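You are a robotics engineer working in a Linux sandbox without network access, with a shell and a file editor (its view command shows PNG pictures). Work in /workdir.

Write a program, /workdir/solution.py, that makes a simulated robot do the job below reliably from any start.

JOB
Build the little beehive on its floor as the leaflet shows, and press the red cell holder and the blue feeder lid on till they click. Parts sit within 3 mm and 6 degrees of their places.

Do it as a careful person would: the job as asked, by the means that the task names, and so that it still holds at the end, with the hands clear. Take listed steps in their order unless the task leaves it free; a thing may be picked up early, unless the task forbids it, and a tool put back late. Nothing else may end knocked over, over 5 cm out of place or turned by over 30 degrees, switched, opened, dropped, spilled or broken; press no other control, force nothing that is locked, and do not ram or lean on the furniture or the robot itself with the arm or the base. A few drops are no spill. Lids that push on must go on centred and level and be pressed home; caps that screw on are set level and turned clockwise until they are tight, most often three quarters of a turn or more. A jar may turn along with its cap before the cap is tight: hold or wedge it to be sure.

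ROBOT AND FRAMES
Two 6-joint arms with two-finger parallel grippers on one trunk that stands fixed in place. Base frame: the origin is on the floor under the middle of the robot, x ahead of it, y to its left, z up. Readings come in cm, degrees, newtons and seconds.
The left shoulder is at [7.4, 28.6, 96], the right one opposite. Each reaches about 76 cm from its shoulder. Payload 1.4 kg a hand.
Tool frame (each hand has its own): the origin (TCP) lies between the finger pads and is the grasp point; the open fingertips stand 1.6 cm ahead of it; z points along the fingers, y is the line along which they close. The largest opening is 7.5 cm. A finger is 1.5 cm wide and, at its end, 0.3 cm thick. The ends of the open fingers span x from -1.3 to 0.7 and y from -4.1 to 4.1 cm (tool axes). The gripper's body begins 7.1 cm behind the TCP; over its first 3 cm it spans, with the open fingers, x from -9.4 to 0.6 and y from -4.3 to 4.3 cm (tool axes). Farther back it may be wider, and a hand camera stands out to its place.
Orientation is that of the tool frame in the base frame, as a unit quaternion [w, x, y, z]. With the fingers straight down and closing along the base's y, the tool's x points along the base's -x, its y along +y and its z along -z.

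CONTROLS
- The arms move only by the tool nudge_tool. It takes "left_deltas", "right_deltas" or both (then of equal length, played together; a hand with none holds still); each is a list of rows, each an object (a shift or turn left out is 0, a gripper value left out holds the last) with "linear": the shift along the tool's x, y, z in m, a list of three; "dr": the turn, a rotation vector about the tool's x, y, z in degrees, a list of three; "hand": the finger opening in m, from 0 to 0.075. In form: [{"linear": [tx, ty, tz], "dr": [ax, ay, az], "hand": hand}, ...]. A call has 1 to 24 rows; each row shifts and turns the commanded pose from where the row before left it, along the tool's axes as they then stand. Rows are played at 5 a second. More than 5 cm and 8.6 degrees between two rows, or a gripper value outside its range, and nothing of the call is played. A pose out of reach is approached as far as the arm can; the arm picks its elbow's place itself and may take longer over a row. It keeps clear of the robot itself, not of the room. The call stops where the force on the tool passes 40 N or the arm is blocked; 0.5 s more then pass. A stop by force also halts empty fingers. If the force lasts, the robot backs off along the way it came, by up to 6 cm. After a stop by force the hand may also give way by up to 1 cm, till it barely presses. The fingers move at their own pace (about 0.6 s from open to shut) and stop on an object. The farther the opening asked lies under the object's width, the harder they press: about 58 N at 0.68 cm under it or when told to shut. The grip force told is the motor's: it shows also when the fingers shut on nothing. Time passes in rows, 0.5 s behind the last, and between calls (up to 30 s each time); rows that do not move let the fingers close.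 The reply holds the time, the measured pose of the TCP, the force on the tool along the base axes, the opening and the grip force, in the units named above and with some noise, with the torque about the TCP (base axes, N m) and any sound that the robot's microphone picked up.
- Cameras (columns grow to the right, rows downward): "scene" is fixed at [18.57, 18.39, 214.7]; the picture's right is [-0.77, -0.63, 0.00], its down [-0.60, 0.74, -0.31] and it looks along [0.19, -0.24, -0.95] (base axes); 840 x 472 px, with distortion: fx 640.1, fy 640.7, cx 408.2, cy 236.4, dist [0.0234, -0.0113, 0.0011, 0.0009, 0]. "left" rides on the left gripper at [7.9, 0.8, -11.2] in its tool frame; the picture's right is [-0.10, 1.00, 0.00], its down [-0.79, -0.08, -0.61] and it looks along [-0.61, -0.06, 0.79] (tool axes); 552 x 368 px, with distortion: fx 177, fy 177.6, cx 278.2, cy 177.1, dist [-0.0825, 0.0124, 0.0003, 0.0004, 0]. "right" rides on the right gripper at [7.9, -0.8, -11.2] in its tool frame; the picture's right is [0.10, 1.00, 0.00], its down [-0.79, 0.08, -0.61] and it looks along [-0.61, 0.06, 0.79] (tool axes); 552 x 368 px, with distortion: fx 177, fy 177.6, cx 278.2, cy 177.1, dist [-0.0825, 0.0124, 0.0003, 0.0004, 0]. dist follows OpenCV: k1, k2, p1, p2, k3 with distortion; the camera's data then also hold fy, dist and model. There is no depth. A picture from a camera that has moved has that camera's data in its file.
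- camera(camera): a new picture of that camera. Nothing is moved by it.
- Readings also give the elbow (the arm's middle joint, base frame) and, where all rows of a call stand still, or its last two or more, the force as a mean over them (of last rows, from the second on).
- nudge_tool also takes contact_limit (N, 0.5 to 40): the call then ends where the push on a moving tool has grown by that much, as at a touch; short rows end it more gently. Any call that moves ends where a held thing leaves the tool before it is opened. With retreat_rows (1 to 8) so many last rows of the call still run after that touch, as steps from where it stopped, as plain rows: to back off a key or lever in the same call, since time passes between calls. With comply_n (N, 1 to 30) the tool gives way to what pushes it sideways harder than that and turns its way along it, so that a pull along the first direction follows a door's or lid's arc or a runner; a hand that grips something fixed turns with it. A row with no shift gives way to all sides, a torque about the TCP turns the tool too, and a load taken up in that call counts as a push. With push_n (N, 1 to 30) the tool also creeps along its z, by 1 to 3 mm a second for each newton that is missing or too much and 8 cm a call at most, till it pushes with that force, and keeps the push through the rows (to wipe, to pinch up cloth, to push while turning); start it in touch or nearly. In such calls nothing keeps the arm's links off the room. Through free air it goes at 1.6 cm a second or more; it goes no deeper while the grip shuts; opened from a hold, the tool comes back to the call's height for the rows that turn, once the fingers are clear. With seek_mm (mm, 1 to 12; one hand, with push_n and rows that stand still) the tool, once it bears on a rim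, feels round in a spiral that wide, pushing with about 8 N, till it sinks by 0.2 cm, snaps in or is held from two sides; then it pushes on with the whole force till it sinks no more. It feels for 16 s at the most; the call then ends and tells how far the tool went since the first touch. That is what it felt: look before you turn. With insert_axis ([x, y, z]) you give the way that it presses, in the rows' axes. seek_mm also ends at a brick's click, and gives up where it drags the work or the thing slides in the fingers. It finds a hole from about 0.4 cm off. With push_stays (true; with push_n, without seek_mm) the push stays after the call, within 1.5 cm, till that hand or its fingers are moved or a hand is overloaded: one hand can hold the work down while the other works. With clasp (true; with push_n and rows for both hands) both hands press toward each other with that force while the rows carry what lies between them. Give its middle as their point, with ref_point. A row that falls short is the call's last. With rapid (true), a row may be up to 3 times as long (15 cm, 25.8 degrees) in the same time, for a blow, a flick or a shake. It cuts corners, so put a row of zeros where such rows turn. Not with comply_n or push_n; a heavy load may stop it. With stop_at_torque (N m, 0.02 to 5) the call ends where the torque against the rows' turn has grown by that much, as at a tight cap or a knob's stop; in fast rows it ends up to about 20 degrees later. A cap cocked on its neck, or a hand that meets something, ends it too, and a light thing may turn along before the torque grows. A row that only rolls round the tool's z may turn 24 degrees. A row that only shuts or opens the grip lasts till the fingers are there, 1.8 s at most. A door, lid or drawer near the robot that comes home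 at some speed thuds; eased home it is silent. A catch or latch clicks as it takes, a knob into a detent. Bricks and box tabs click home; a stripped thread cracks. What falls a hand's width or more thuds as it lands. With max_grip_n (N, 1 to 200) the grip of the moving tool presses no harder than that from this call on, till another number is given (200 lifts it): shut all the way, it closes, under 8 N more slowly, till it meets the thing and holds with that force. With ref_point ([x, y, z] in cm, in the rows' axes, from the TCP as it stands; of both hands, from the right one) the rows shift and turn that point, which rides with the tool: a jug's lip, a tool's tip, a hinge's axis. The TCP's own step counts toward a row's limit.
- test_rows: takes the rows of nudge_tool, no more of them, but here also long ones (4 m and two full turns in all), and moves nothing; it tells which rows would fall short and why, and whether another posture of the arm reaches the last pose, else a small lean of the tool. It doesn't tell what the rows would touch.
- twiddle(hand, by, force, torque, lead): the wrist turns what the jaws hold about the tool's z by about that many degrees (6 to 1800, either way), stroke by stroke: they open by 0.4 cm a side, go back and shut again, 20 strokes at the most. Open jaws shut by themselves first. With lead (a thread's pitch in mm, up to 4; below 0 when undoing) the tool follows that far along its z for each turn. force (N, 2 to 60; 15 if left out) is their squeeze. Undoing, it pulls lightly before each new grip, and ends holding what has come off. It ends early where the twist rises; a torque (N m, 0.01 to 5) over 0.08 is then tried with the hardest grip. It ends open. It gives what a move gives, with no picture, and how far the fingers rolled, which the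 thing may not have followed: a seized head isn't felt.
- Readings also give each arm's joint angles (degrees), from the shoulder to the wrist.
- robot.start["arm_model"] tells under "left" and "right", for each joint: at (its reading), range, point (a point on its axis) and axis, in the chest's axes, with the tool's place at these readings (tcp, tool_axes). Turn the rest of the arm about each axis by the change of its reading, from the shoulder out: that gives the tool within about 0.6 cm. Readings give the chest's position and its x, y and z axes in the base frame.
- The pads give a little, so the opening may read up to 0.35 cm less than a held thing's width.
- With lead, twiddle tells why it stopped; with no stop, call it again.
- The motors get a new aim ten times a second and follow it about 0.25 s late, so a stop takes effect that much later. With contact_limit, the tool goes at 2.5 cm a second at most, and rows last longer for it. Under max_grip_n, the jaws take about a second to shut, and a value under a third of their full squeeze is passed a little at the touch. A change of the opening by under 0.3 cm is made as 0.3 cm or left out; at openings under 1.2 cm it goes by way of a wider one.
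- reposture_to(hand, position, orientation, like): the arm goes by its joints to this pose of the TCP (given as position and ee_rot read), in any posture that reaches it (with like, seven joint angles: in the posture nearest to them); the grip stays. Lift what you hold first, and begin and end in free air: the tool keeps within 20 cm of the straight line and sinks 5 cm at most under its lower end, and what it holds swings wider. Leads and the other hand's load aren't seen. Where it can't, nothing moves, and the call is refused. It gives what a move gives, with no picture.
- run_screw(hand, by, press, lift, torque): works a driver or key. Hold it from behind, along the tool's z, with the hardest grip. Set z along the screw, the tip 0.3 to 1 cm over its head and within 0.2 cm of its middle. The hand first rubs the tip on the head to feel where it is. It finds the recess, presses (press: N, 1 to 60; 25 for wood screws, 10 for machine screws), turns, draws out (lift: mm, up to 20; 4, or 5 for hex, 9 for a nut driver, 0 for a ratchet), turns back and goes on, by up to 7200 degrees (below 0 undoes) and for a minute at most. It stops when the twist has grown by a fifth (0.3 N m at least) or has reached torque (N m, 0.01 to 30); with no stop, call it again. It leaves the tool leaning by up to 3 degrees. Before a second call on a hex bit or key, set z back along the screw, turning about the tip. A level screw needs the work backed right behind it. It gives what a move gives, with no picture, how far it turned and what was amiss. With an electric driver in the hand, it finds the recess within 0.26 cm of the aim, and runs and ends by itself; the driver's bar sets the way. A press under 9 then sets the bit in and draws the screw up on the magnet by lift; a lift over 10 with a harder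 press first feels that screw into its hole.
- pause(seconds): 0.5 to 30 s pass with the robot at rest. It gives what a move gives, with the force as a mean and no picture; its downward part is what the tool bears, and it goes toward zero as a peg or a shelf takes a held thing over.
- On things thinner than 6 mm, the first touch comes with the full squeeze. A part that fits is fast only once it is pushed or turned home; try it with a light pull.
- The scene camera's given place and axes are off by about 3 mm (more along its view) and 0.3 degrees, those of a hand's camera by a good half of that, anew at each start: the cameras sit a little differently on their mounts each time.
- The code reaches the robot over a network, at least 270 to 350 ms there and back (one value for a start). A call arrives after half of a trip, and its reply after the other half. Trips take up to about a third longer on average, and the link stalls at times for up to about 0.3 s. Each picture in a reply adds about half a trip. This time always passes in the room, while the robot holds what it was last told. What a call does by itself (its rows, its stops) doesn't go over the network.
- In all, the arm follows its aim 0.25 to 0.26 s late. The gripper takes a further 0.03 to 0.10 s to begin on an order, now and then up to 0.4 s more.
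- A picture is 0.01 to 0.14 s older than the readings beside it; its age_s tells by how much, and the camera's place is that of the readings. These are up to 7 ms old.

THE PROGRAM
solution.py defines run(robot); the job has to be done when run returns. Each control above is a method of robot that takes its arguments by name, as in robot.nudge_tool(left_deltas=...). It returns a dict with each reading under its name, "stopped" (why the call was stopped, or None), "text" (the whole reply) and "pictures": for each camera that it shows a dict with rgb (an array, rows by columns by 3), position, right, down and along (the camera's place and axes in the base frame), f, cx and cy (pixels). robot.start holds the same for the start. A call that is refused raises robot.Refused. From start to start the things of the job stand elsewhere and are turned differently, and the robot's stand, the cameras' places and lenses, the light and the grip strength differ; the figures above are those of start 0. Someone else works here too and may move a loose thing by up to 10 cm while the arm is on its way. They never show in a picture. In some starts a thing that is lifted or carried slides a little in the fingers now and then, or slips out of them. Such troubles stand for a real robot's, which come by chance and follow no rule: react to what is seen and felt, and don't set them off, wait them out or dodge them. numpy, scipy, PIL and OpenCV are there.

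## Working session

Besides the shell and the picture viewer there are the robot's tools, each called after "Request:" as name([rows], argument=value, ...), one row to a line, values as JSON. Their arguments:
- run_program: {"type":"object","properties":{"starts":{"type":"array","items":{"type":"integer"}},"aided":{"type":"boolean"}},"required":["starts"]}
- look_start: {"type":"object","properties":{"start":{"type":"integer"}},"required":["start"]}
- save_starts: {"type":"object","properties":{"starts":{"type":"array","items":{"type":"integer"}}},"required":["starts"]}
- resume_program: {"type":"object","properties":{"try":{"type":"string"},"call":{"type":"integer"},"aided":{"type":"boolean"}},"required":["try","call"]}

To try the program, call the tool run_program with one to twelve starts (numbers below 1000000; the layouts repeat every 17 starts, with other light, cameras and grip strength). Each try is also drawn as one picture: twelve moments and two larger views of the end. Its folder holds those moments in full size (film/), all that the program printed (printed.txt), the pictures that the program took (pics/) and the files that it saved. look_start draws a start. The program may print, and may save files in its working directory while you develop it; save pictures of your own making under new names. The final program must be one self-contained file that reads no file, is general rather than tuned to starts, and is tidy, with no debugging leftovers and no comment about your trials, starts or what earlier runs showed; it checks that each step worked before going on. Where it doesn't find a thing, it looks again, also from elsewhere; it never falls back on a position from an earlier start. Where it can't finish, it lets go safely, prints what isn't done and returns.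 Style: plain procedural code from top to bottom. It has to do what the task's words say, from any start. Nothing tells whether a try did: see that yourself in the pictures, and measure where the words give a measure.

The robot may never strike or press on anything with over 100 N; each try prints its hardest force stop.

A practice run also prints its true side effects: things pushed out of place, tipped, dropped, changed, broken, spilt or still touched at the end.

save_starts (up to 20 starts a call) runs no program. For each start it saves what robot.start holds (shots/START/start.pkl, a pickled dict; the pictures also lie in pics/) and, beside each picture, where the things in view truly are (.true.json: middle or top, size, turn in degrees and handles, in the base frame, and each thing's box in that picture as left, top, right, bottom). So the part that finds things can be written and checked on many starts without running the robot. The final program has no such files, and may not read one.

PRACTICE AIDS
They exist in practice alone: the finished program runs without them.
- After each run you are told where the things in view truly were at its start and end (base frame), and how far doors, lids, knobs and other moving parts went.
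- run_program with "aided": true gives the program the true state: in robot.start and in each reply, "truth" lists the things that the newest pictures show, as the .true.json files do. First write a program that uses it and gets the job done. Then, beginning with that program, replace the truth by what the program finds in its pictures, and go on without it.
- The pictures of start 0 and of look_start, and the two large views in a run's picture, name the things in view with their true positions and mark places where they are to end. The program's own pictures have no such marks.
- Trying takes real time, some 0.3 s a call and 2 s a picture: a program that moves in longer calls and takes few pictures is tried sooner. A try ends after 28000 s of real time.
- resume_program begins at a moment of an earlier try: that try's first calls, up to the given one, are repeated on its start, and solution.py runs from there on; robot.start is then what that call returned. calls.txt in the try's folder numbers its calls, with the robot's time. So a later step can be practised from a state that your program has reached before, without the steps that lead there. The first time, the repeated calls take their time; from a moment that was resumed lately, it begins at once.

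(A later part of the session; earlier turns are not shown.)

```bash
cd /workdir; cat src/i_move.py src/j_look.py
```

```text
# ------------------------------------------------------------------------------------------------------------- moving
# A joint's command has to lead its reading by a steady sag and, while it turns, by the slack of its friction. Both are
# learnt on the way. A joint that breaks loose goes some least way, so a smaller change needs a run-up.

SAG = np.array([0.0, -0.27, 0.0, -0.2, 0.0, 0.05])
SLACK = np.array([0.4, 1.35, 0.82, 0.64, 0.72, 0.6])
LEAST_CHANGE = np.array([0.25, 0.5, 0.45, 0.35, 0.35, 0.35])
RUN_UP = np.array([0.7, 1.1, 1.1, 1.0, 1.0, 1.0])
RUN_UP_WAY = np.array([1, 1, 1, -1, 1, 1])
RUN_UP_ERROR = np.array([0.12, 0.23, 0.35, 0.22, 0.15, 0.18])
STIFFNESS = np.array([80.0, 80.0, 80.0, 10.0, 10.0, 10.0])      # N m per radian
JOINT_SETS = np.array(list(itertools.product((0, 1), repeat=6)))
SHOULDER = np.eye(6)[1]
TCP = np.zeros(3)
HEARD = []


def take_readings(reply):
    HEARD.extend(sound for sound in ("click", "snap") if sound in reply["text"])
    for hand in HANDS:
        ARMS[hand]["opening"] = reply[hand + "_opening"]
        assume(hand, read_joints(reply, hand))


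def wake_arms(robot):
    """Takes the first readings, and sets the cameras where they are said to be."""
    pictures = robot.start["pictures"]
    take_readings(robot.start)
    put("scene camera", camera_pose(pictures["scene"]))
    for hand in HANDS:
        ARMS[hand].update(command=ARMS[hand]["joints"], sag=SAG, slack=SLACK, seen_at=None, width=0.0,
                          doubt=np.array([np.diag([0.2, slack / 4]) ** 2 for slack in SLACK]))
        put(hand + " camera", where(hand) @ inverse(read_tool(robot.start, hand)) @ camera_pose(pictures[hand]), hand)


def doubt_sag(hand, degrees):
    ARMS[hand]["doubt"][:, 0, 0] += degrees ** 2


def point_rates(hand, point, joints=None):
    """The jacobian for a point in the tool's axes."""
    joints = ARMS[hand]["joints"] if joints is None else joints
    rates = jacobian(hand, joints)
    rates[:3] += np.cross(np.radians(rates[3:].T), true_tool(hand, joints)[:3, :3] @ point).T
    return rates


def lead_for(hand, joints, point, force):
    """How far the joints' commands have to lead for a point of the tool to bear upward with a force."""
    return np.degrees(np.degrees(point_rates(hand, point, joints)[2]) / 100 * force / STIFFNESS)


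def sag_at(hand, joints):
    """The lead that holds the arm in a posture, with what it carries."""
    return ARMS[hand]["sag"] + sum(
        lead_for(hand, joints, into(where(hand), carried(where(name), SOLIDS[name].mean(axis=0))), PARTS[name]["weight"])
        for name in held_by(hand))


def learnt_lead(hand):
    return {key: ARMS[hand][key].copy() for key in ("sag", "slack", "doubt")}


def learn_lead(hand, way, shortfall):
    """A Kalman step for each joint's sag and slack, from how far it fell short of its aim when turning that way."""
    arm, rates = ARMS[hand], np.c_[np.abs(way), way]
    spread = np.einsum("jab,jb->ja", arm["doubt"], rates)
    gain = spread / (np.sum(spread * rates, axis=1) + RUN_UP_ERROR ** 2)[:, None]
    arm["sag"] = np.clip(arm["sag"] + gain[:, 0] * np.clip(shortfall, -0.8, 0.8), -3, 3)
    arm["slack"] = np.clip(arm["slack"] + gain[:, 1] * np.clip(shortfall, -0.4, 0.4), SLACK / 3, SLACK * 2.5)
    arm["doubt"] += np.diag([0.05, 0.015]) ** 2 - gain[:, :, None] * spread[:, None]


def rows_through(hand, commands):
    tools = [tool_at(hand, joints) for joints in [ARMS[hand]["command"], *commands]]
    return [row_between(*pair) for pair in zip(tools, tools[1:])]


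def stay_put(robot, hand, reply):
    """Makes the place where the arm has got to its command again."""
    command = ARMS[hand]["joints"]
    try:
        take_readings(robot.reposture_to(hand=hand, position=reply[hand + "_position"],
                                         orientation=reply[hand + "_ee_rot"], like=reply[hand + "_joint angles"]))
    except robot.Refused:
        return
    ARMS[hand].update(command=command, sag=SAG)
    doubt_sag(hand, 0.3)


def play(robot, hand, commands, opening=None):
    """Plays joint commands as rows, and makes sure that the arm got through and still has what it held."""
    arm = ARMS[hand]
    commands = np.clip(commands, JOINT_LOW + (0, 0, 6, 0, 0, 0), JOINT_HIGH)
    commands = postures_along(hand, [arm["command"], *commands], 4.6, 8.0)
    rows = rows_through(hand, commands)
    if opening is not None:
        rows[0]["hand"] = min(opening, 7.5) / 100
    for first in range(0, len(rows), 24):
        reply = robot.nudge_tool(**{hand + "_deltas": rows[first:first + 24]})
        take_readings(reply)
        arm["command"] = arm["joints"] if reply["stopped"] else commands[first:first + 24][-1]
        hindered = reply["stopped"] or "out of reach" in reply["text"]
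        if "out of reach" in reply["text"] and "other arm" not in reply["text"]:
            SHUNNED[hand].append((arm["command"], 20))
        if hindered:
            stay_put(robot, hand, reply)
        if held_by(hand) and arm["opening"] < arm["width"] / 3:
            name = held_by(hand)[0]
            forget(name)
            raise Trouble(f"the {name} slipped out of the fingers")
        if hindered:
            raise Trouble(f"the {hand} arm was hindered")
    return reply


def set_grip(robot, hand, opening):
    play(robot, hand, [ARMS[hand]["command"]] * 3, opening)
    doubt_sag(hand, 0.3)


def travel(robot, hand, goal, opening=None):
    """Takes the arm briskly to a posture, clear of everything."""
    arm, goal = ARMS[hand], np.clip(goal, JOINT_LOW + (2, 2, 10, 2, 2, 2), JOINT_HIGH - 2)
    if np.abs(goal - arm["joints"]).max() < 3 and (opening is None or abs(opening - arm["opening"]) < 0.3):
        return
    way = plan_way(hand, goal)[1]
    last = next((corner for corner in way[::-1] if np.abs(goal - corner).max() > 1), way[0])
    rest = goal + sag_at(hand, goal)
    end = rest + arm["slack"] * np.clip((goal - last) / 3, -0.6, 0.6)
    fine = postures_along(hand, [arm["command"], *way[1:-1], end], 0.75, 1.45)
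    steps = {0, 2, *range(5, len(fine), 3 if held_by(hand) else 5), *(len(fine) - back for back in (1, 2, 4))}
    commands = [posture for step, posture in enumerate(fine) if step in steps] + [end, rest]
    trial = robot.test_rows(**{hand + "_deltas": rows_through(hand, commands[::-1 - len(commands) // 24][::-1])})
    if hand + " hand would fall short" in trial:
        SHUNNED[hand].append((goal, 20))
        raise Trouble(f"the {hand} arm can't get there")
    reply = play(robot, hand, commands, opening)
    doubt_sag(hand, 0.2)
    if np.abs(goal - arm["joints"]).max() > 3.5:
        stay_put(robot, hand, reply)


def park(robot, hand):
    travel(robot, hand, REST[hand])


def go_to(robot, hand, tool, opening=None):
    """Takes the tool briskly to a pose; the other arm makes way first where it has to."""
    goal = joints_to_read(hand, tool)
    if is_in_way(other_hand(hand), goal):
        park(robot, other_hand(hand))
    travel(robot, hand, goal, opening)


def creep(robot, hand, change, free=True, run_up=False):
    """Turns the joints slowly by change and leaves them slack. In free air it learns their sag and slack."""
    arm, way = ARMS[hand], np.sign(change)
    if run_up:
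        way = np.where(np.abs(change) < RUN_UP, np.abs(way) * RUN_UP_WAY, way)
    aim = arm["joints"] + change
    rest = aim + sag_at(hand, aim)
    end = rest + way * arm["slack"]
    if run_up:
        ramp = [end - share * way * (RUN_UP + 2 * arm["slack"]) for share in (1, 1, 0.75, 0.5, 0.25, 0)]
    else:
        count = max(2, len(postures_along(hand, [arm["joints"], aim], 0.6, 1.8)))
        ramp = list(np.linspace(end - change - 0.1 * way * arm["slack"], end, count + 1))
    play(robot, hand, ramp + [end, end, rest])
    if free:
        learn_lead(hand, way, aim - arm["joints"])


def best_change(hand, rates, wanted, run_up=False):
    """The change that does most of what the wanted one does, by these weighed rates. Each joint that turns adds its
    own error, and one that would turn by under its least change without a run-up is unsure."""
    joints, miss, used = ARMS[hand]["joints"], rates @ wanted, rates.T * JOINT_SETS[:, :, None]
    changes = np.linalg.solve(used @ used.transpose(0, 2, 1) + 0.01 * np.eye(6), (used @ miss)[..., None])[..., 0]
    changes = (np.clip(joints + changes, JOINT_LOW + SLACK + 0.5, JOINT_HIGH - SLACK - 0.5) - joints) * JOINT_SETS
    errors = np.where(run_up | (np.abs(changes) > LEAST_CHANGE), RUN_UP_ERROR * 0.5, LEAST_CHANGE)
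    costs = length(np.hstack([changes @ rates.T - miss, errors * JOINT_SETS * length(rates.T)]))
    return changes[run_up + np.argmin(costs[int(run_up):])]


def steer(robot, hand, goal, point=TCP, twist=0.4, free=True):
    """One slow step toward a tool pose, judged at a point in the tool's axes. twist: the turn that hardly matters."""
    rates = point_rates(hand, point) / np.array([0.06, 0.06, 0.1, 0.7, 0.7, twist])[:, None]
    change = best_change(hand, rates, joints_to_read(hand, goal) - ARMS[hand]["joints"])
    if change.any():
        creep(robot, hand, change, free)


def glide(robot, hand, goal, point=TCP, twist=0.4, within=0.25):
    """Moves the hand slowly, and straight up or down, to a tool pose."""
    def miss():
        return carried(goal, point) - carried(where(hand), point)

    lead = learnt_lead(hand)
    for _ in range(int(abs(miss()[2]) / 3.2) + 4):
        rise = miss()[2]
        steer(robot, hand, shifted(z=rise / np.ceil(abs(rise) / 3.5 + 1e-6) - rise) @ goal, point, twist)
        if length(miss()) < within:
            return
    ARMS[hand].update(lead)
    if length(miss()) > within + 0.4:
        raise Trouble(f"the {hand} hand is blocked")


def lift(robot, hand, height, gently=True):
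    """Raises the hand straight up, as far as the arm reaches."""
    start = where(hand)
    rises = [1.0] * gently + list(np.linspace(gently, height, int(np.ceil((height - gently) / 3.5)) + 1)[1:])
    for rise in rises:
        if rise == rises[0] or strain(hand, shifted(z=rise) @ start) < BARRED:
            steer(robot, hand, shifted(z=rise) @ start, free=rise > 1)


def sink(robot, hand, goal, point=TCP, twist=0.4):
    """Lowers the hand along the upright line through the goal till it bears on something or is well under the goal."""
    step = 0.7
    while step < 1.5 and where(hand)[2, 3] > goal[2, 3] - 0.4:
        height = where(hand)[2, 3]
        steer(robot, hand, shifted(z=height - step - goal[2, 3]) @ goal, point, twist, free=False)
        if height - where(hand)[2, 3] < 0.35:
            step += 0.5 if where(hand)[2, 3] > goal[2, 3] + 0.2 else 1


def bear_down(robot, hand, force):
    """Sets the arm to press straight down with about this force, in newtons, from where it stands."""
    arm = ARMS[hand]
    end = arm["joints"] + sag_at(hand, arm["joints"]) + lead_for(hand, arm["joints"], TCP, -force)
    return play(robot, hand, postures_along(hand, [arm["command"], end], 0.8, 2) + [end])


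# ------------------------------------------------------------------------------------------------------------ looking

ERROR_SPREAD = np.array([0.5, 0.7, 0.7, 1.5, 1.5, 1.5, 0.3, 0.3, 0.3])
HAND_SPREAD = np.array([0.5, 0.5, 0.5, 1.2, 1.2, 1.2])
SURVEY = [(15, -32, 110, 78, 0, 0), (-22, -10, 92, 80, 0, 0), (-25, 22, 55, 84, 0, 0), (10, 10, 70, 82, 0, 0)]
SURE = {"leaflet": 0.2, "roof": 0.42, "crown": 0.3, "floor": 0.22, "stand": 0.3, "box": 0.35,
        "grille": 0.45, "dish": 0.42, "lid": 0.45, "block": 0.4, "holder": 0.45, "cup": 0.45,
        **dict.fromkeys(IN_STAND, 0.4)}
PLAIN, DOUBTFUL = 0.62, 0.42        # of the evidence that a thing is where it is believed to be


def take_views(robot, cameras):
    return [make_view(camera, robot.camera(camera=camera)["pictures"][camera]) for camera in cameras]


def learn_error(hand):
    """Makes the arm's error explain where the hand has been seen to be."""
    arm, seen = ARMS[hand], where(hand)
    for _ in range(2):
        tool = true_tool(hand, arm["joints"])
        miss = (step_between(tool, seen).reshape(2, 3) @ tool[:3, :3].T).ravel()
        rates = np.c_[jacobian(hand, arm["joints"] + arm["error"][:6]), np.eye(6)[:, :3]] * ERROR_SPREAD
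        arm["error"] = arm["error"] + ERROR_SPREAD * np.linalg.lstsq(rates, miss, rcond=None)[0]
    arm["seen_at"] = arm["joints"]


def fit_views(views, spreads, boldness=1):
    """Fits the hands, the things on the table and, within these spreads, the things that are in doubt."""
    hands = sorted((hand for hand in HANDS if any(hand in view["camera"] for view in views)), key=held_by)
    names, doubts = others_than("leaflet"), {}
    spreads = {name: spread * boldness for name, spread in spreads.items()}
    for hand in hands:
        arm = ARMS[hand]
        moved = 99 if arm["seen_at"] is None else np.abs(arm["joints"] - arm["seen_at"]).max()
        doubts[hand] = HAND_SPREAD * min((0.2 + moved / 30) * boldness, 1)
        for name in set(spreads) & set(held_by(hand)):
            lock_on([view for view in views if hand in view["camera"]], family(name), name, spreads[name])
        for share in (1, 0.3) if moved > 15 else (1,):
            lock_on(views, names, hand, doubts[hand] * share)
    for name in spreads:
        if lineage(name)[-1] not in HANDS:
            lock_on(views, family(name), name, spreads[name])
    free = {name: table_spread(name, 0.15, 0.7) for name in names if WORLD[name]["parent"] is None}
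    free.update({view["camera"]: np.full(6, 0.2) for view in views if "scene" in view["camera"]}, **doubts)
    free.update(spreads)
    fit = refine(views, names, free, {name: WORLD[name]["pose"] for name in free})
    for hand in hands:
        learn_error(hand)
    return fit


def colour_seen(views, name):
    """How many of the points inside a thing the views should show, and in what share of them its colour shows."""
    points, matches = carried(where(name), SOLIDS[name]), []
    for view in views:
        pixels, inside = project(view, points)
        hiding = [other for other in things() if other != name]
        inside &= ~robot_hides(view["camera"], points) & ~things_hide(view["camera"], points, hiding)
        matches += list(shares_of(view, values_at(view["soft"], pixels[inside])) @ paint_of(name))
    return len(matches), np.sum(matches) / max(1, len(matches))


def evidence(views, fit, name):
    """How well edges and colours bear out a thing's pose, from 0 to 1. What hardly shows isn't doubted."""
    counts, shares = np.transpose([fit[member] for member in family(name)])
    count, colour = colour_seen(views, name)
    by_colour = max(0.25, counts.sum() / 400 - 0.1) + (1.5 * count * colour + 6) / (count + 12)
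    return min((counts @ shares + 10) / (counts.sum() + 14), by_colour)


def look(robot, cameras, spreads):
    """Takes pictures and fits them, with wider spreads where needed. Makes sure that the things in doubt are there."""
    views, before, fits = take_views(robot, cameras), (dict(WORLD), dict(ARMS)), []
    for boldness in (1, 2.5, 5):
        for state, start in zip((WORLD, ARMS), before):
            state.update({name: dict(entry) for name, entry in start.items()})
        fit = fit_views(views, spreads, boldness)
        scores = {name: evidence(views, fit, name) for name in spreads}
        fits.append((sum(scores.values()) - 0.02 * boldness, scores, dict(WORLD), dict(ARMS)))
        if min(scores.values()) > PLAIN:
            break
    _, scores, world, arms = max(fits, key=lambda entry: entry[0])
    WORLD.update(world)
    for hand in HANDS:
        ARMS[hand] = before[1][hand]
        ARMS[hand].update(arms[hand])
    if min(scores.values()) < DOUBTFUL:
        raise Trouble(f"the {min(scores, key=scores.get)} isn't where it was expected")


def find_in_place(views, name):
    """Looks whether a part that has been lost is in a slot of the stand or on its seat. Returns whether it is."""
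    places = [("stand", slot) for slot in IN_STAND.values()] * (name in IN_STAND)
    places += [(PARTS[name]["carrier"], PARTS[name]["seat"])] * (name == ORDER[len(BUILT)])
    last = where(name)
    for carrier, place in [(carrier, where(carrier) @ place) for carrier, place in places if carrier in things()]:
        taken = any(length(where(other)[:3, 3] - place[:3, 3]) < 1 for other in things() if other in IN_STAND)
        if length((place - last)[:2, 3]) < 8 and not taken:
            put(name, place, carrier)
            lock_on(views, [name], name, seat_spread(name, 1))
            fit = refine(views, [name], {name: seat_spread(name, 1)}, {name: WORLD[name]["pose"]})
            if fit[name][0] > 30 and evidence(views, fit, name) > 0.72:
                return True
            put(name, last, "nowhere")
    return False


def find(views, name):
    """Searches the views for a thing on the table, and keeps it where it fits best if that is well enough."""
    if name in PARTS and find_in_place(views, name):
        return 1.0
    score, frame = search(views, name, shifted(z=TABLE))
    put(name, frame, None if score > SURE[name] else "nowhere")
    return score


def find_bearings(views):
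    """From the first views: the table, the large things, and how the cameras sit on the hands and the hands point."""
    for view in views:
        learn_table_tint(view)
    map_ground(views[0])
    for name in SURE:
        put(name, np.eye(4), "nowhere")
    for name, members in COMES_WITH.items():
        for member, place in members.items():
            put(member, place, name)
    for name in missing_things():
        if name not in SMALL:
            find(views[:1], name)
    for hand, view in zip(HANDS, views[1:]):
        camera = view["camera"]
        refine([view], [hand], {camera: np.array([0.15, 0.15, 0.2, 0.17, 0.17, 0.17])}, {camera: WORLD[camera]["pose"]})
        aim_by_colour(view, hand)


def missing_things():
    return [name for name in SURE if WORLD[name]["parent"] == "nowhere"]


def survey(robot, wanted, least=1):
    """Checks what is on the table and searches for what is missing, from at least so many postures and till the
    wanted things are found."""
    for count, posture in enumerate(SURVEY, 1):
        for hand in HANDS:
            mirror = [1 if hand == "left" else -1, 1, 1, 1, 1, 1]
            travel(robot, hand, np.array(posture, float) * mirror, None if held_by(hand) else 7.5)
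        views = take_views(robot, ["scene", *HANDS])
        if not TABLE_TINT:
            find_bearings(views)
        fit = fit_views(views, {name: slip_spread(name, 2) for hand in HANDS for name in held_by(hand)})
        for name in [name for name in fit if WORLD[name]["parent"] is None and evidence(views, fit, name) < DOUBTFUL]:
            forget(name)
        for view in views:
            map_ground(view)
        for name in missing_things():
            find(views, name)
        if count >= least and set(wanted) <= set(things()):
            return


def slip_spread(name, scale):
    """The spread of a held part, in its own axes: it can shift and turn between the pads, and little across them."""
    across = np.abs(WORLD[name]["pose"][1, :3])
    spread = np.r_[0.25 - 0.19 * across, 0.8 + 1.7 * across] * scale
    spread[5] *= 1e-3 if PARTS[name]["round"] else 1
    return spread


def seat_spread(name, scale):
    return np.array([0.15, 0.15, 0.15, 1.5, 1.5, 1e-3 if PARTS[name]["round"] else 1.5]) * scale


def carrier_spreads(name, scale):
    """The spreads of a thing that carries another, and of what it stands on the table with."""
    base = lineage(name)[-1]
    spreads = {base: table_spread(base, 0.3 * scale, 2 * scale)}
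    if name != base:
        spreads[name] = seat_spread(name, 0.5) * (1, 1, 0.1, 0.1, 0.1, 0.3)
    return spreads


def rest_spreads(name, scale):
    """The spreads of a thing at rest, and of what carries it."""
    if WORLD[name]["parent"] is None:
        return {name: table_spread(name, 0.5 * scale, 4 * scale)}
    return {**carrier_spreads(WORLD[name]["parent"], scale), name: seat_spread(name, scale)}
```

```bash
cd /workdir; cat src/k_job.py; cat dev/hook.py dev/e10.py dev/e11.py dev/ed.py
```

```text
# ---------------------------------------------------------------------------------------------------- picking, placing

HOVER = 4.5         # above a grasp
POISE = 0.45        # above a rim
MOST_SETBACKS = 8   # with one part


def reach_for(robot, name, goal):
    """Brings a hand to above a part, for a grasp that also suits the goal. Returns the plan."""
    for _ in range(3):
        plan = plan_grasp(name, goal)
        if not plan:
            break
        go_to(robot, plan["hand"], shifted(z=HOVER) @ where(name) @ plan["grasp"], plan["opening"])
        look(robot, [plan["hand"]], rest_spreads(name, 1))
        if lifting_strain(plan["hand"], name, where(name) @ plan["grasp"]) < BARRED:
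            return plan
        lift(robot, plan["hand"], 3.5, gently=False)
    raise Trouble(f"no hand can take the {name}")


def pick(robot, name, goal):
    """Takes a part up."""
    plan = reach_for(robot, name, goal)
    hand, grasp, sunk = plan["hand"], plan["grasp"], WORLD[name]["parent"] is not None
    glide(robot, hand, shifted(z=2.2) @ where(name) @ grasp, twist=0.7)
    look(robot, [hand], rest_spreads(name, 0.3))
    glide(robot, hand, where(name) @ grasp, twist=0.7)
    off = step_between(where(name) @ grasp, where(hand)) * (1, 0, 1, 0, 1, 0)
    set_grip(robot, hand, 0)
    if not -0.6 < ARMS[hand]["opening"] - plan["width"] < 0.4 + plan["slant"] / 25:
        set_grip(robot, hand, plan["opening"])
        raise Trouble(f"the fingers missed the {name}")
    put(name, where(hand) @ inverse(grasp @ stepped(off)), hand)
    ARMS[hand]["width"] = ARMS[hand]["opening"]
    lift(robot, hand, max(3.5, sunk * (PARTS[name]["lift"] + 1.5)), gently=sunk)
    look(robot, [hand], {name: slip_spread(name, 1) + plan["slant"] / 4 * np.repeat((0.02, 1), 3)})


def nearest_turn(name, goal):
    """The goal, turned so that the part, which looks the same then, has the least turning left to do."""
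    turn = yaw_of(inverse(goal) @ where(name))
    return goal @ turned(z=turn - wrapped(turn, 1e-3 if PARTS[name]["round"] else 360 / len(PARTS[name]["turns"])))


def miss_of(name, frame, goal, key=TCP):
    """How far a part at this pose is off the goal, in the seat's axes, at each of its ends at the key's height."""
    reach = SHAPES[name]["high"] * (1, 1, 0) * (0.7 if PARTS[name]["round"] else 1)
    ends, goal = key + corners((-1, 1), (-1, 1), (0,)) * reach, nearest_turn(name, goal)
    off = (carried(frame, ends) - carried(goal, ends)) @ goal[:3, :3]
    return np.c_[np.tile(off.mean(axis=0)[:2], (4, 1)), off[:, 2]] if PARTS[name]["round"] else off


def carry_over(robot, name, goal):
    """Carries a held part to above the goal. Returns how far above."""
    height = max(PARTS[name]["lift"], 1.5) + 2
    go_to(robot, holder_of(name), shifted(z=height) @ best_placing(name, goal)[1])
    return height


def let_go(robot, name, carrier):
    """Opens the hand as far as there is room, and lifts it off the part."""
    hand = holder_of(name)
    put(name, where(name), carrier)
    width = ARMS[hand]["width"]
    gap = next((gap for gap in (2.2, 1.4, 1.0) if hand_room(where(hand), width + gap, others_than(name)) > 0.1), 0.6)
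    set_grip(robot, hand, width + gap)
    lift(robot, hand, HOVER)


def set_down(robot, name, spot):
    """Takes a part to a pose on the table."""
    if not holder_of(name):
        pick(robot, name, spot)
    hand = holder_of(name)
    carry_over(robot, name, spot)
    look(robot, [hand], {name: slip_spread(name, 1)})
    goal = tool_for(name, nearest_turn(name, spot))
    glide(robot, hand, shifted(z=0.5) @ goal, twist=1.0, within=0.5)
    sink(robot, hand, shifted(z=-0.3) @ goal, twist=1.0)
    let_go(robot, name, None)
    put(name, shifted(*where(name)[:2, 3], TABLE) @ turned(z=yaw_of(where(name))))
    look(robot, [hand], rest_spreads(name, 0.6))


# ----------------------------------------------------------------------------------------------------------- building

def watch(robot, name, scale=0.4):
    """Looks with both hands' cameras at a held part and at what it is to go on."""
    look(robot, HANDS, {name: slip_spread(name, scale), **carrier_spreads(PARTS[name]["carrier"], scale)})


def key_point(name, rim):
    return carried(WORLD[name]["pose"], rim["key"])


def twist_of(name, rim):
    return 3.0 if PARTS[name]["round"] else 28 * rim["play"].min() / SHAPES[name]["high"][:2].max()


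def over_seat(name, height, offset=(0, 0)):
    """The tool's pose with the held part so far off its seat."""
    return tool_for(name, shifted(*offset, height) @ nearest_turn(name, seat_of(name)))


def shoulder_turn(name, rim, drop):
    """The change of the shoulder alone that lowers a held part by drop. No other move is as steady."""
    return -drop / point_rates(holder_of(name), key_point(name, rim))[2, 1] * SHOULDER


def height_over(name, rim):
    return where(name)[2, 3] - seat_of(name)[2, 3] - rim["height"]


def miss_at_rim(name, rim, offset):
    """How far aside a held part would pass the rim if the shoulder lowered it, as a share of its play."""
    hand = holder_of(name)
    tool = true_tool(hand, ARMS[hand]["joints"] + shoulder_turn(name, rim, height_over(name, rim)))
    off = miss_of(name, tool @ WORLD[name]["pose"], shifted(*offset) @ seat_of(name), rim["key"])
    return length(off[:, :2] / rim["play"]).max()


def is_poised(name, rim, offset, share):
    return miss_at_rim(name, rim, offset) < share and 0 < height_over(name, rim) < POISE + 0.45


def poise(robot, name, rim, offset):
    """Brings a held part to just above a rim, where the shoulder alone will take it in."""
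    hand, lead = holder_of(name), learnt_lead(holder_of(name))
    for _ in range(4):
        rates = point_rates(hand, key_point(name, rim))
        rates[:2] = seat_of(name)[:2, :2].T @ (rates[:2] - np.outer(rates[:2, 1] / rates[2, 1], rates[2]))
        rates /= np.array([*rim["play"] / 3, 0.16, 1.0, 1.0, twist_of(name, rim)])[:, None]
        wanted = joints_to_read(hand, over_seat(name, rim["height"], offset)) + shoulder_turn(name, rim, -POISE)
        change = best_change(hand, rates, wanted - ARMS[hand]["joints"], rim["roomy"])
        if change.any():
            creep(robot, hand, change, rim["roomy"], rim["roomy"])
        if is_poised(name, rim, offset, 0.75):
            return
    ARMS[hand].update(lead)


def pass_rim(robot, name, rim):
    """Lines a held part up over a rim and lowers it past; where it catches, it tries again a little aside."""
    hand = holder_of(name)
    for attempt in range(5):
        offset = 0.06 * max(attempt - 1, 0) ** 0.7 * np.array([np.cos(2.4 * attempt), np.sin(2.4 * attempt)])
        if attempt or height_over(name, rim) > POISE + 0.6:
            above = over_seat(name, rim["height"] + POISE + 0.25)
            glide(robot, hand, above, key_point(name, rim), twist_of(name, rim), 0.35)
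            watch(robot, name)
        for _ in range(3):
            if not is_poised(name, rim, offset, 0.9):
                poise(robot, name, rim, offset)
                watch(robot, name)
        creep(robot, hand, shoulder_turn(name, rim, height_over(name, rim) + 0.5), free=False)
        watch(robot, name)
        off = miss_of(name, where(name), seat_of(name), rim["key"])
        if off[:, 2].max() < rim["height"] - 0.12 or PARTS[name]["clicks"] and length(off[:, :2]).max() < 0.15:
            return
    raise Trouble(f"the {name} won't go in")


def press_home(robot, name):
    """Presses a held part down, harder and harder, till it clicks. Returns whether it did."""
    hand = holder_of(name)
    try:
        for force in (9, 15, 20, 25, 29, 32, 35):
            if not HEARD:
                bear_down(robot, hand, force)
    except Trouble:
        if not holder_of(name):
            raise
    bear_down(robot, hand, 0)
    return bool(HEARD)


def build_in(robot, name):
    """Takes a part to its seat in the hive, and makes sure that it sits there."""
    part, last_rim = PARTS[name], PARTS[name]["rims"][-1]
    if moving_cost(name, seat_of(name)) > BARRED / 4 or name in loose_things() and not best_grasp(name, seat_of(name)):
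        set_down(robot, name, choose_spot(name, where("floor")))
    if not holder_of(name):
        pick(robot, name, seat_of(name))
    hand = holder_of(name)
    height = carry_over(robot, name, seat_of(name))
    travel(robot, other_hand(hand), plan_watch(hand, name, height), 7.5)
    watch(robot, name, 1)
    if part["lift"] > part["rims"][0]["height"] + 3:
        glide(robot, hand, over_seat(name, part["lift"] - 0.5), key_point(name, last_rim), twist_of(name, last_rim))
        watch(robot, name)
    HEARD.clear()
    for rim in part["rims"]:
        pass_rim(robot, name, rim)
    sink(robot, hand, over_seat(name, 0), key_point(name, last_rim), twist_of(name, last_rim))
    clicked = part["clicks"] and press_home(robot, name)
    let_go(robot, name, part["carrier"])
    look(robot, HANDS, rest_spreads(name, 1))
    off = miss_of(name, where(name), seat_of(name), last_rim["key"])
    if not clicked and (part["clicks"] or length(off[:, :2]).max() > 0.35 or off[:, 2].max() > 0.3):
        raise Trouble(f"the {name} doesn't sit right")
    seat = nearest_turn(name, seat_of(name))
    put(name, seat @ stepped(step_between(seat, where(name)) * (1, 1, 0, 0, 0, 1)), part["carrier"])
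    BUILT.append(name)


def prepare_site(robot):
    """Puts the floor where both arms can work on it, after setting aside the small parts that lie there."""
    site, in_way = choose_site()
    for name in in_way:
        set_down(robot, name, choose_spot(name, site))
    if not np.allclose(site, where("floor"), atol=0.3):
        set_down(robot, "floor", site)


def back_off(robot):
    """Raises the hands clear of everything, with what they hold."""
    for hand in HANDS:
        bear_down(robot, hand, 0)
        for step in range(4):
            if not is_clear(hand):
                lift(robot, hand, 3.5, gently=step == 0)


def free_hands(robot, but=None):
    """Sets down on the table what the hands hold, but for one part."""
    for name in set(held_by("left") + held_by("right")) - {but}:
        set_down(robot, name, choose_spot(name, where("floor")))


def withdraw(robot):
    """Leaves the work with the hands empty and parked."""
    for attempt in range(4):
        try:
            if attempt or len(BUILT) < len(ORDER):
                back_off(robot)
            if attempt < 3:
                free_hands(robot)
            for hand in HANDS:
                park(robot, hand)
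            return
        except (Trouble, robot.Refused) as trouble:
            print("Setback:", trouble)


def run(robot):
    wake_arms(robot)
    prepared, troubled, setbacks = False, False, 0
    while len(BUILT) < len(ORDER) and setbacks < MOST_SETBACKS:
        name = ORDER[len(BUILT)]
        try:
            if not TABLE_TINT:
                survey(robot, list(SURE), 2)
            elif troubled or not {"floor", name} <= set(things()):
                back_off(robot)
                survey(robot, ["floor", name])
            for lost in {"floor", name} - set(things()):
                raise Trouble(f"the {lost} can't be found")
            free_hands(robot, but=name)
            if not prepared:
                prepare_site(robot)
            prepared, troubled = True, False
            build_in(robot, name)
            setbacks = 0
            for hand in HANDS:
                SHUNNED[hand].clear()
        except (Trouble, robot.Refused) as trouble:
            print("Setback:", trouble)
            troubled, setbacks = True, setbacks + 1
            for hand in HANDS:
                SHUNNED[hand].append((ARMS[hand]["joints"], 4))
    withdraw(robot)
    if len(BUILT) < len(ORDER):
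        print("Not done:", ", ".join(ORDER[len(BUILT):]))


# ---- development hooks
import pickle, time, copy, traceback
np.set_printoptions(precision=2, suppress=True, linewidth=200)
LOG = []; DEV = {'truth': {}, 'call': 0, 'pics': [], 't': 0, 'cpu': time.process_time(), 'max': 4, 'n': 0}
_TN={'hive floor':'floor','floor grille':'grille','entrance block':'block','brood box':'box','dummy board':'dummy','crown board':'crown','feeder dish':'dish','feeder cup':'cup','hive roof':'roof','queen cell holder':'holder','feeder lid':'lid','frame stand':'stand'}
_txt = open('trace.txt', 'w')
def say(*a):
    print(f"[{DEV['call']} {DEV['t']:.0f}s]", *a, file=_txt, flush=True)
_STD = ('t:', 'left_', 'right_', 'chest ', 'left joints', 'right joints')
class Spy:
    def __init__(s, r): s.r = r; s.start = r.start; s.Refused = r.Refused
    def __getattr__(s, k):
        def f(**kw):
            DEV['call'] += 1
            try: r = getattr(s.r, k)(**kw)
            except s.Refused as e: say('REFUSED', k, e); raise
            if r.get('truth'): DEV['truth'] = r['truth']
            if k == 'camera':
                c = kw['camera']; DEV['pics'].append((DEV['call'], c, {a: b for a, b in r['pictures'][c].items() if a != 'rgb'}))
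            elif k == 'test_rows':
                if 'short' in r['text'] and any('short' in a for a in r): say('TEST', r['text'][:400])
            else:
                DEV['t'] = r.get('t', DEV['t']); DEV['reply'] = r
                LOG.append(('call', DEV['call'], k, {a: b for a, b in r.items() if a not in ('text', 'pictures', 'truth')}, {h: ARMS[h]['command'] for h in HANDS}))
                if r['stopped']: say('STOPPED', k, r['stopped'])
                for l in r['text'].split('\n'):
                    if l.strip() and not l.startswith(_STD) and 'stops so far' not in l: say('TEXT', l[:300])
            return r
        return f
def _state(): return copy.deepcopy((WORLD, ARMS, TABLE_TINT, BUILT))
def _wrap(name, after):
    f = globals()[name]
    def g(*a, **k):
        r = f(*a, **k); after(r, *a, **k); return r
    globals()[name] = g
_fit_views = fit_views
def fit_views(views, spreads, bold=1):
    s0 = _state(); t = time.process_time(); fit = _fit_views(views, spreads, bold); t = time.process_time() - t
    LOG.append(('look', DEV['call'], DEV['pics'][-len(views):], s0, _state(), spreads, fit, DEV['truth'], bold))
    out = f'look{"" if bold == 1 else " BOLD" + str(bold)} {t:.1f}s all {overall(fit):.2f}'
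    for h in HANDS:
        d = step_between(s0[0][h]['pose'], where(h))
        if np.abs(d).max() > 1e-6: out += f' {h[0]}:{length(d[:3]):.2f},{length(d[3:]):.1f}'
    for n in spreads:
        d = step_between(s0[0][n]['pose'], WORLD[n]['pose']); c = colour_seen(views, n)
        out += f' | {n} n{fit[n][0]} s{fit[n][1]:.2f} c{c[1]:.2f} e{evidence(views, fit, n):.2f} d{length(d[:3]):.2f},{length(d[3:]):.1f}'
        if n in PARTS and PARTS[n]['carrier'] in things() and n not in BUILT:
            e = step_between(nearest_turn(n, seat_of(n)) @ shifted(*PARTS[n]['rims'][-1]['key']), where(n) @ shifted(*PARTS[n]['rims'][-1]['key']))
            if length(e[:2]) < 3: out += f' MISS {e}'
    say(out); return fit
_creep = creep
def creep(robot, hand, change, free=True, run_up=False):
    b = copy.deepcopy(ARMS[hand]); r = _creep(robot, hand, change, free, run_up); c = ARMS[hand]
    LOG.append(('creep', DEV['call'], hand, change, b, copy.deepcopy(c), free, run_up))
    J = jacobian(hand, b['joints'])[:3]
    say('   creep', hand[0], 'RU' * run_up, 'ask', J @ change, 'got', J @ (c['joints'] - b['joints']), 'dq', change, 'err', c['joints'] - b['joints'] - change); return r
_wrap('find', lambda r, v, n: say('find', n, len(v), f'{r:.2f}', where(n)[:3, 3], f'{yaw_of(where(n)):.0f}'))
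_wrap('plan_grasp', lambda r, n, g, *a, **k: say('plan', n, r and (r['hand'], f"{r['cost']:.1f} pitch {180 - tilt_of(r['grasp']):.0f} open {r['opening']} {r['slant']}")))
_wrap('choose_site', lambda r: say('site', r[0][:3, 3], yaw_of(r[0]), r[1]))
_wrap('travel', lambda r, ro, h, g, *a, **k: say('travel', h, np.round(g), 'err', ARMS[h]['joints'] - g))
_wrap('set_grip', lambda r, ro, h, o, *a, **k: say('grip', h, o, ARMS[h]['opening'], DEV['reply'][h + '_grasp_force']))
_wrap('bear_down', lambda r, ro, h, f: say('bear', f, r[h + '_contact_force'], where(h)[:3, 3]))
_wrap('poise', lambda r, ro, n, rim, o: say(f'poised {n} miss {miss_at_rim(n, rim, o):.3f} h {height_over(n, rim):.2f}'))
_wrap('survey', lambda r, *a, **k: LOG.append(('ground', DEV['call'], copy.deepcopy(GROUND), _state())))
_wrap('stay_put', lambda r, ro, h, re: say('RESYNC', h))
def _done(tag):
    def f(r, ro, n=None, *a, **k):
        say(f'=== {tag} {n} {r}')
        if tag == 'build_in': pickle.dump(LOG, open('log.pkl', 'wb'))
    return f
for _n in ('pick', 'pass_rim', 'press_home', 'set_down', 'build_in'): _wrap(_n, _done(_n))
class _Abort(Exception): pass
def _trouble(self, *a):
    Exception.__init__(self, *a); say('TROUBLE', *a); DEV['n'] += 1
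Trouble.__init__ = _trouble
_back_off = back_off
def back_off(robot):
    if DEV['n'] > DEV['max']: raise _Abort()
    pickle.dump(LOG, open('log.pkl', 'wb'))
    _back_off(robot)
_run = run
def run(robot):
    try: _run(Spy(robot))
    except _Abort: print('aborted')
    except Exception: say(traceback.format_exc()); print(traceback.format_exc()[-600:])
    pickle.dump(LOG, open('log.pkl', 'wb')); print('built', len(BUILT), 'cpu', round(time.process_time() - DEV['cpu']))
DEV['max'] = 12; DEV['fails'] = []
_bi = build_in
def build_in(robot, name):
    if DEV['fails'].count(name) >= 3 and not holder_of(name):
        say('SKIP', name); print('SKIP', name)
        if name in ('box', 'crown', 'dish'): raise _Abort()
        BUILT.append(name); return
    try: _bi(robot, name)
    except Trouble as e:
        DEV['fails'].append(name); raise
_sv10 = survey
def survey(robot, wanted, least=1):
    _sv10(robot, wanted, least)
    if BUILT or DEV['n']:
        name = ORDER[len(BUILT)]
        if name not in things():
            say('SKIP lost', name); print('SKIP lost', name)
            if name in ('box', 'crown', 'dish', 'roof'): raise _Abort()
            SURE.pop(name); ORDER.remove(name); raise Trouble('skipped')
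ORDER[:] = ['holder', 'lid']; DEV['max'] = 5
def prepare_site(robot): pass
def _tr(n):
    t = [x for x in DEV['truth'] if _TN.get(x['name']) == n]
    return t and (t[0]['centre'], t[0]['foot_top_z'], t[0].get('tilt'))
def _peek(robot, name, tag):
    V = take_views(robot, HANDS); s = _state()
    LOG.append(('look', DEV['call'], DEV['pics'][-2:], s, s, {}, {}, DEV['truth'], 1)); say('PEEK', tag, _tr(name), HEARD)
def press_home(robot, name):
    hand = holder_of(name); _peek(robot, name, 0)
    try:
        for force in (9, 15, 20, 25, 29, 32, 35):
            if not HEARD: bear_down(robot, hand, force); _peek(robot, name, force)
        if not HEARD:
            bear_down(robot, hand, 0)
            for f in (20, 26, 30):
                if not HEARD:
                    r = robot.nudge_tool(**{hand + '_deltas': [{}] * 15}, push_n=f, insert_axis=(-where(hand)[2, :3]).tolist())
                    take_readings(r); say('PUSH', f, r[hand + '_contact_force'], where(hand)[:3, 3]); _peek(robot, name, f)
            stay_put(robot, hand, r)
    except Trouble:
        if not holder_of(name): raise
    bear_down(robot, hand, 0); _peek(robot, name, 'end')
    print(name, 'snap' if HEARD else 'NO SNAP', _tr(name))
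    return bool(HEARD)
def sub(f,a,b,n=1):
    f='/workdir/'+f;s=open(f).read(); assert s.count(a)>=1,(f,a); assert n==0 or s.count(a)==n,(f,a,s.count(a)); open(f,'w').write(s.replace(a,b))
def span(f,a,b,new):
    f='/workdir/'+f;s=open(f).read();i=s.index(a);j=s.index(b,i) if b else len(s);open(f,'w').write(s[:i]+new+s[j:])
```

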